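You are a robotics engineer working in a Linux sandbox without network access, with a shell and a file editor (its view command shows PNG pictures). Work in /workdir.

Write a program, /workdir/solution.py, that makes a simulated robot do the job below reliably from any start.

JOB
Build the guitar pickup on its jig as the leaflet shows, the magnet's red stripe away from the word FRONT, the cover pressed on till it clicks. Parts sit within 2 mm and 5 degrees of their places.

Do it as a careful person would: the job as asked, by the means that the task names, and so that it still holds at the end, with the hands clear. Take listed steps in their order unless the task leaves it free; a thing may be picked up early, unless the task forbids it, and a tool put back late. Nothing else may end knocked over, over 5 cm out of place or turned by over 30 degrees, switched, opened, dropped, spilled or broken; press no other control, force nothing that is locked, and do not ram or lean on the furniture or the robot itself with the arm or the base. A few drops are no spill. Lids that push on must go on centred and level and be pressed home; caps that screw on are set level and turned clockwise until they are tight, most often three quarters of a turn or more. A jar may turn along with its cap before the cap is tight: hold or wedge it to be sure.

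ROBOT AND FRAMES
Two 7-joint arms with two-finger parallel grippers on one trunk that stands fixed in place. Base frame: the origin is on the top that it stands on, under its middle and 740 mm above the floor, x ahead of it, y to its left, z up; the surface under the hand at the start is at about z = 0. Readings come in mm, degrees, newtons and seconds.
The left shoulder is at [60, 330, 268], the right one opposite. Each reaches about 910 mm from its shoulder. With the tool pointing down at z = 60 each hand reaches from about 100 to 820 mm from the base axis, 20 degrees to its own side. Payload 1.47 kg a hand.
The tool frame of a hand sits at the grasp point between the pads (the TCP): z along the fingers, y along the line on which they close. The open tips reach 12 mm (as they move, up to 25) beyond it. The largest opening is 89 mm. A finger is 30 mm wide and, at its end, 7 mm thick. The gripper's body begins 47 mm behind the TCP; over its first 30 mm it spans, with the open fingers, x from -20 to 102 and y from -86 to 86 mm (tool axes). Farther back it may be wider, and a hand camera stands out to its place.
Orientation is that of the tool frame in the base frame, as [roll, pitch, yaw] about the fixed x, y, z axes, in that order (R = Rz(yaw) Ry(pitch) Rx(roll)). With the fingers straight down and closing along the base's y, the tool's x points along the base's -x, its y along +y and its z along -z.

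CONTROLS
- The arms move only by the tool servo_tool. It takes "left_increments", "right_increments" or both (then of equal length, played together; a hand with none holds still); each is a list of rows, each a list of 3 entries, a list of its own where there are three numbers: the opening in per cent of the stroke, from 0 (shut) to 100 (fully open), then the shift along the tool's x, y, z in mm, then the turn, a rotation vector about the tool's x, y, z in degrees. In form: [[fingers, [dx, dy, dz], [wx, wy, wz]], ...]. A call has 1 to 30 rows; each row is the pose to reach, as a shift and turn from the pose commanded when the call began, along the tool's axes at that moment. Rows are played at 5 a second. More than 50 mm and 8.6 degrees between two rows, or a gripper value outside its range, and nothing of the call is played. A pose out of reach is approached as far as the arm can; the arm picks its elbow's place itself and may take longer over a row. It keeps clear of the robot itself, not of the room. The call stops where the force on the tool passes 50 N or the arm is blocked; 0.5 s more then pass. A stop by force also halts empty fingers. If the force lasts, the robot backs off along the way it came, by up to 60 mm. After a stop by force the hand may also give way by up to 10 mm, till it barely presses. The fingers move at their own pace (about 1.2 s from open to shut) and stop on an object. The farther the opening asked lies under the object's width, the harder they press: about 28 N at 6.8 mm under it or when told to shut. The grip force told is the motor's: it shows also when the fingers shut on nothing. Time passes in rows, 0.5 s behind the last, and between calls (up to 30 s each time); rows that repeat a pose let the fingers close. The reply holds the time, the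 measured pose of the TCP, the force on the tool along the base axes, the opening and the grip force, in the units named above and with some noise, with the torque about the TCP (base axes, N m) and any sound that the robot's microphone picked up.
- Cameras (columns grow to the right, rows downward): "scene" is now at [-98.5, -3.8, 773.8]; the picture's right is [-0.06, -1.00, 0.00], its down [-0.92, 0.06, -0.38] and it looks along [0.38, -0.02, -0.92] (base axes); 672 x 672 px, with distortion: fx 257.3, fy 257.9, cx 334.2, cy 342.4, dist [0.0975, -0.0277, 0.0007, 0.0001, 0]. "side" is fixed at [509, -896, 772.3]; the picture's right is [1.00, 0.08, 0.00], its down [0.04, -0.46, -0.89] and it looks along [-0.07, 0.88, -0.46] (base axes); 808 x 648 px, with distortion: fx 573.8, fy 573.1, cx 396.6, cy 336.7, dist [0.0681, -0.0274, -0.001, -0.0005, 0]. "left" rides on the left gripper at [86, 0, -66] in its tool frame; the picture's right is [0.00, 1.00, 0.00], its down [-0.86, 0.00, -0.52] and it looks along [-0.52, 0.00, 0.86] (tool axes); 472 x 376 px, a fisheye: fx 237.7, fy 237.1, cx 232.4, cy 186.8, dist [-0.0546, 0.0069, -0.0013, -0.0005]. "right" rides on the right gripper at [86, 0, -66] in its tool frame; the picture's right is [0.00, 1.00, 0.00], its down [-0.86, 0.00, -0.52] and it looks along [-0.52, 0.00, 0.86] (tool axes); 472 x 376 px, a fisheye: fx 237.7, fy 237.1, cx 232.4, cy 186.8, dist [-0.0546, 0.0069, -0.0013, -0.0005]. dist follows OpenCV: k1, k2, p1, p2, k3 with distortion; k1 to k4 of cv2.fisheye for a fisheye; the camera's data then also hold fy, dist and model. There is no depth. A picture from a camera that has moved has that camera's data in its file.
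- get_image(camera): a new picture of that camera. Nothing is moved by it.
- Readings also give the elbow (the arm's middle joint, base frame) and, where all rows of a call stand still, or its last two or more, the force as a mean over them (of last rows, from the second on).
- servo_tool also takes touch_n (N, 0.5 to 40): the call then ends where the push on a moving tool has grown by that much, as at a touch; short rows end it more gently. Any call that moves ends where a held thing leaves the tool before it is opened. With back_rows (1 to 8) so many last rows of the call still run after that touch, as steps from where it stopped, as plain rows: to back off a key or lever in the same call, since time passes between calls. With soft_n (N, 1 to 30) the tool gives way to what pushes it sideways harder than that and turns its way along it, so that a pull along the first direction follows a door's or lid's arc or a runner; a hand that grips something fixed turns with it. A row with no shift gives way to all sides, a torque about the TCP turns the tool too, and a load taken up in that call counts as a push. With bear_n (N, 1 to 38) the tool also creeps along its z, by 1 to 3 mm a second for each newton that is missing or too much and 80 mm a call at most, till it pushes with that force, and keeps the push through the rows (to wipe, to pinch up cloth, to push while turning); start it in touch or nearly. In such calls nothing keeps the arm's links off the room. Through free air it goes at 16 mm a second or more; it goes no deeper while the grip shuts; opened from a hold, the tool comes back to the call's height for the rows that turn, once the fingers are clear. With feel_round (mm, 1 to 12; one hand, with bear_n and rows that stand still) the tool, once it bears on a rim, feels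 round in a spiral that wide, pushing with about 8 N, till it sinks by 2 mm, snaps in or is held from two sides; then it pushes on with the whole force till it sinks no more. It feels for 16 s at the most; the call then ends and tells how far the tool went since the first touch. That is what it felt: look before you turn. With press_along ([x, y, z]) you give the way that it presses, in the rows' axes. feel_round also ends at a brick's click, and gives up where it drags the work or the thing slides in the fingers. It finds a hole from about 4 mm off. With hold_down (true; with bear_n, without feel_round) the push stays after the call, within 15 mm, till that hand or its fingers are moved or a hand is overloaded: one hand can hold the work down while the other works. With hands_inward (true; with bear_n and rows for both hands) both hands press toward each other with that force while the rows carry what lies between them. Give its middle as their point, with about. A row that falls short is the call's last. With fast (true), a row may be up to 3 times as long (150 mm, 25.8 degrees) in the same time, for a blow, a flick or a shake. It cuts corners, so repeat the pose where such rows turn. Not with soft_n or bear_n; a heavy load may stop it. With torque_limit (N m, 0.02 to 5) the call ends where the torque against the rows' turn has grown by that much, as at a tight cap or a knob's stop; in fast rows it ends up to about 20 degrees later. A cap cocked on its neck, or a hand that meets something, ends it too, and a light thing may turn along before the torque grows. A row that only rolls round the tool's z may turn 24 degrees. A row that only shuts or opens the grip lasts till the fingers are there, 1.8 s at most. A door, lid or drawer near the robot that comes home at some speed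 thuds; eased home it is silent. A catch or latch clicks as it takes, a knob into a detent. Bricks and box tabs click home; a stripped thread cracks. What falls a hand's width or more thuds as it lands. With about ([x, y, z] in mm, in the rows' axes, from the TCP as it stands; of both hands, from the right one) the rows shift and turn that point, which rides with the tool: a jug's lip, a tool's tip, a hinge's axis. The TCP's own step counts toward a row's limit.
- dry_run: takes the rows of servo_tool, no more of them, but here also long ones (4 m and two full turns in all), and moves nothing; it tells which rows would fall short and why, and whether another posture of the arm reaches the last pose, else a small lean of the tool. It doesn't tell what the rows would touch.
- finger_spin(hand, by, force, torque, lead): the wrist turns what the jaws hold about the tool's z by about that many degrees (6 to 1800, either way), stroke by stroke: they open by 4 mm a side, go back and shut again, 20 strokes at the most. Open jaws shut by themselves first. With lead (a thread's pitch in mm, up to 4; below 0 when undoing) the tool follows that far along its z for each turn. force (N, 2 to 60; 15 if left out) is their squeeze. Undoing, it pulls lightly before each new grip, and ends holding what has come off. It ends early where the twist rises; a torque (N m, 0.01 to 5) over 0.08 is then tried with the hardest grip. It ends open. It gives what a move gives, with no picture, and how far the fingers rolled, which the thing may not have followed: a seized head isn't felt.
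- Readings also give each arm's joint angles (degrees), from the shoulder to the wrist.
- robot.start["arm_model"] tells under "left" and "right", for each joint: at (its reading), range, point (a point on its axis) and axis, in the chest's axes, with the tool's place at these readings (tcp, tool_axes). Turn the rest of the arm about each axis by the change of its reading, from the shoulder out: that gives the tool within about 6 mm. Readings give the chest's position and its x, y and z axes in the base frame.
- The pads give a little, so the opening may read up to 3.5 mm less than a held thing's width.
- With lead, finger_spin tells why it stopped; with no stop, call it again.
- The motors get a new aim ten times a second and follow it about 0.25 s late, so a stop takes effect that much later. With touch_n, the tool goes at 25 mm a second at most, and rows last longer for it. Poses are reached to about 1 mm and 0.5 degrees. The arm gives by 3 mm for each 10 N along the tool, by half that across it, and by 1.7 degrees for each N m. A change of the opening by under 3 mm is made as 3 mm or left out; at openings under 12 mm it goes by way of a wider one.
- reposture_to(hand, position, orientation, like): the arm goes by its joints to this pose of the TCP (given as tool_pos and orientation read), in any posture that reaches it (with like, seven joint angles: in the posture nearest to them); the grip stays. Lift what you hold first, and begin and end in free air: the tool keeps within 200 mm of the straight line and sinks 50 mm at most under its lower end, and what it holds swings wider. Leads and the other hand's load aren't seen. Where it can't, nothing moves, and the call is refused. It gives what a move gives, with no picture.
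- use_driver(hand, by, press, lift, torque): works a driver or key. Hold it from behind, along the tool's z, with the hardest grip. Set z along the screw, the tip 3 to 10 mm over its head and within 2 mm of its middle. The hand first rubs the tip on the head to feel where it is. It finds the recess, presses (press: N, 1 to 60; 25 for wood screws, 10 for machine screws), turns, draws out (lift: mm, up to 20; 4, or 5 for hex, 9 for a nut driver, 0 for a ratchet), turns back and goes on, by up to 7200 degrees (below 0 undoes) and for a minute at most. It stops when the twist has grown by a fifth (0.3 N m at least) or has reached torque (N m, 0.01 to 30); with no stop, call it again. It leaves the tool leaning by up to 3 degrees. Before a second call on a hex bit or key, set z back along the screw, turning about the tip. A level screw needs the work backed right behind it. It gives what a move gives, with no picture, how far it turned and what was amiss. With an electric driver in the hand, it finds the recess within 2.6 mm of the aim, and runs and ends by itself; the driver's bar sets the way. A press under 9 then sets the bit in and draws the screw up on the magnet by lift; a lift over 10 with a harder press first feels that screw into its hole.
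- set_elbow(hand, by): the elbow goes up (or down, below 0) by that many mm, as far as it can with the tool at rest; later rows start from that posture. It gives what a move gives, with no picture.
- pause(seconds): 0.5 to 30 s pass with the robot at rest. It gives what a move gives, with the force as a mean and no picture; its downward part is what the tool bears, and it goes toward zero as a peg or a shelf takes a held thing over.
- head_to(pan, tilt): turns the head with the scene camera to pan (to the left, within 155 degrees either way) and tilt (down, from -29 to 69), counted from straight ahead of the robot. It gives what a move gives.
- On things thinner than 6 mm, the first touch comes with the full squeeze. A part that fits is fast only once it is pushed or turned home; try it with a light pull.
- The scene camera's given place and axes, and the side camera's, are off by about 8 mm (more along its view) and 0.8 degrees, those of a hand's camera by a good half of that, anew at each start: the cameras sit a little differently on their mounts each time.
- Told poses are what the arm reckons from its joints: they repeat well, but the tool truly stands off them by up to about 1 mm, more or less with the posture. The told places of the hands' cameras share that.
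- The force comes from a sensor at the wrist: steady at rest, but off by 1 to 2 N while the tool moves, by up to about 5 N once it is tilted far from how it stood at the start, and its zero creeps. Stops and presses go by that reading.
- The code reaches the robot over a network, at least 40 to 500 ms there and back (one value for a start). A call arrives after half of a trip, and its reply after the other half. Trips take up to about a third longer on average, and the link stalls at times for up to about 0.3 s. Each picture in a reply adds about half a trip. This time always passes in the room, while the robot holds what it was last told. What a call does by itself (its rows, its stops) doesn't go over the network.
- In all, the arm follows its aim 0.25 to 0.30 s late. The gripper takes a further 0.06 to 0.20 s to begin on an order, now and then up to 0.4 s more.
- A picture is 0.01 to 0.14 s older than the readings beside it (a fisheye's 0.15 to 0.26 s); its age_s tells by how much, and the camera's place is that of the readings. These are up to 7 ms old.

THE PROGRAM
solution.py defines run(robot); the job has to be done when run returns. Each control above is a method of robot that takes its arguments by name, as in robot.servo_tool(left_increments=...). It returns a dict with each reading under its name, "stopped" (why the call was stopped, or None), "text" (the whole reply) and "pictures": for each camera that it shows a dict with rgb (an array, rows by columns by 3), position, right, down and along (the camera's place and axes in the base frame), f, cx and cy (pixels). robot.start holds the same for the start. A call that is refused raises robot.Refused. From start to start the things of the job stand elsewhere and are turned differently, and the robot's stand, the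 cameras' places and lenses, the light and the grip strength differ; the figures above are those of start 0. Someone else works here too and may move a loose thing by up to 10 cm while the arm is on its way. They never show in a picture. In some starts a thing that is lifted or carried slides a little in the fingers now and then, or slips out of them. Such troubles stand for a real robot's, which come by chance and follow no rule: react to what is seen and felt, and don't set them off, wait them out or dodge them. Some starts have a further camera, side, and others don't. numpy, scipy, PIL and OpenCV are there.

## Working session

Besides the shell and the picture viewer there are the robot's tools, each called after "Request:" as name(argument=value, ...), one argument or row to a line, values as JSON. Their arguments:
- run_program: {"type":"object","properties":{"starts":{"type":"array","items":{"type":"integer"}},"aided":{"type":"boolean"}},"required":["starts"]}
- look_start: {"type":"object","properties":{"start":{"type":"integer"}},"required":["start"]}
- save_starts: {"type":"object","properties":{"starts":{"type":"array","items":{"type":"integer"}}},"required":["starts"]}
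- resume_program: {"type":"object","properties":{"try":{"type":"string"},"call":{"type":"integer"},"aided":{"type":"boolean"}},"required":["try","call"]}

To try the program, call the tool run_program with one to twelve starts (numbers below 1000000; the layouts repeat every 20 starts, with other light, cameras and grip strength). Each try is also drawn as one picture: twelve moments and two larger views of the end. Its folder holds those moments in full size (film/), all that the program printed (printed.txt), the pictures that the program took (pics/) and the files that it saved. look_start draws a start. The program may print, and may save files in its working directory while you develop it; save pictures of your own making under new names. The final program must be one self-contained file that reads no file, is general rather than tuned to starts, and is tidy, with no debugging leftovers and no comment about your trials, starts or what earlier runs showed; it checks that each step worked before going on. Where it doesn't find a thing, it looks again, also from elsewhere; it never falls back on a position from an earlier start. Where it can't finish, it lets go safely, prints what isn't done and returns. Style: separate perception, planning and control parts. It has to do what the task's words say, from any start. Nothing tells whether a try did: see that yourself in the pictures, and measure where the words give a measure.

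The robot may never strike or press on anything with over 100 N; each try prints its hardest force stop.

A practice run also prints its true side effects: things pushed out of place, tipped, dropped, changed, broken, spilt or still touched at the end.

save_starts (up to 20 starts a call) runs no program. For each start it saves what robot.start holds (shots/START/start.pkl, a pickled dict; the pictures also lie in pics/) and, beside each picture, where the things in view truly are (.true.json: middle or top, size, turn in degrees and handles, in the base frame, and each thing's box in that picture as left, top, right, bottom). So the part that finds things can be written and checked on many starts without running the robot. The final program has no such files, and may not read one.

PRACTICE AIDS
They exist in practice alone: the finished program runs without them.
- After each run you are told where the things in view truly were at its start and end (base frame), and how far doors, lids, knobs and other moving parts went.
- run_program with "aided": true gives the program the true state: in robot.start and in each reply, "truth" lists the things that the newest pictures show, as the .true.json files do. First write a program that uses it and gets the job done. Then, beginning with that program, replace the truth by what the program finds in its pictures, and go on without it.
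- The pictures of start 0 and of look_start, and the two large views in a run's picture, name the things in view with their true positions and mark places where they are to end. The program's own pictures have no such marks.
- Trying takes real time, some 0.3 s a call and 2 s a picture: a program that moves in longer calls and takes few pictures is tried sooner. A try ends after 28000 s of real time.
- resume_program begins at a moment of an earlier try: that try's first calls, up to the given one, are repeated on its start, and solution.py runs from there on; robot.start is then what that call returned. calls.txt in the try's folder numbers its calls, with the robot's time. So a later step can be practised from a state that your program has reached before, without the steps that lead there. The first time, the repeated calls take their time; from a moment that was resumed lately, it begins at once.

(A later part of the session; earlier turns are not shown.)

View /tmp/m.png

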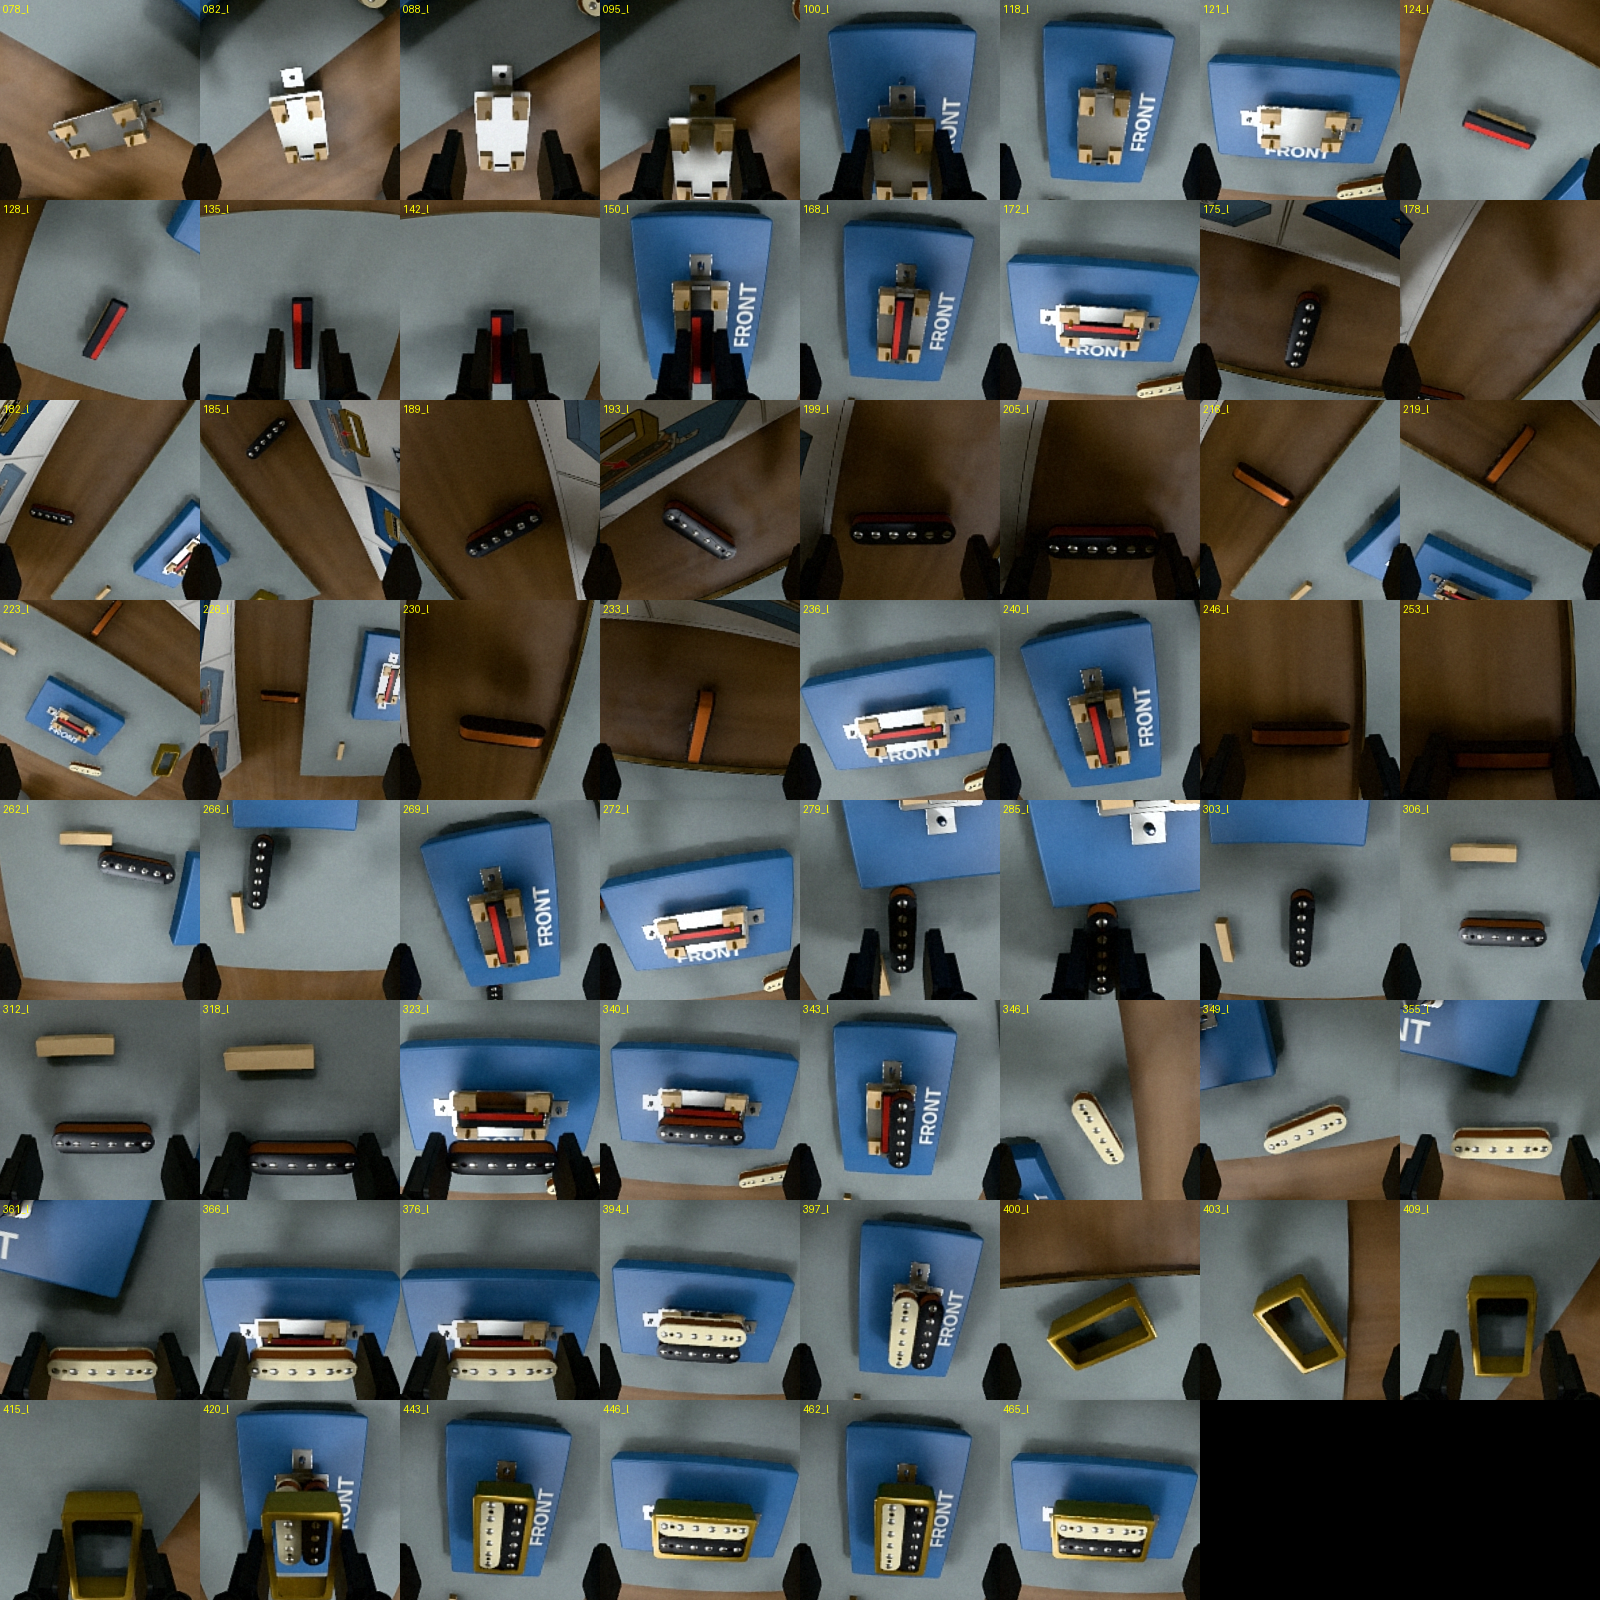

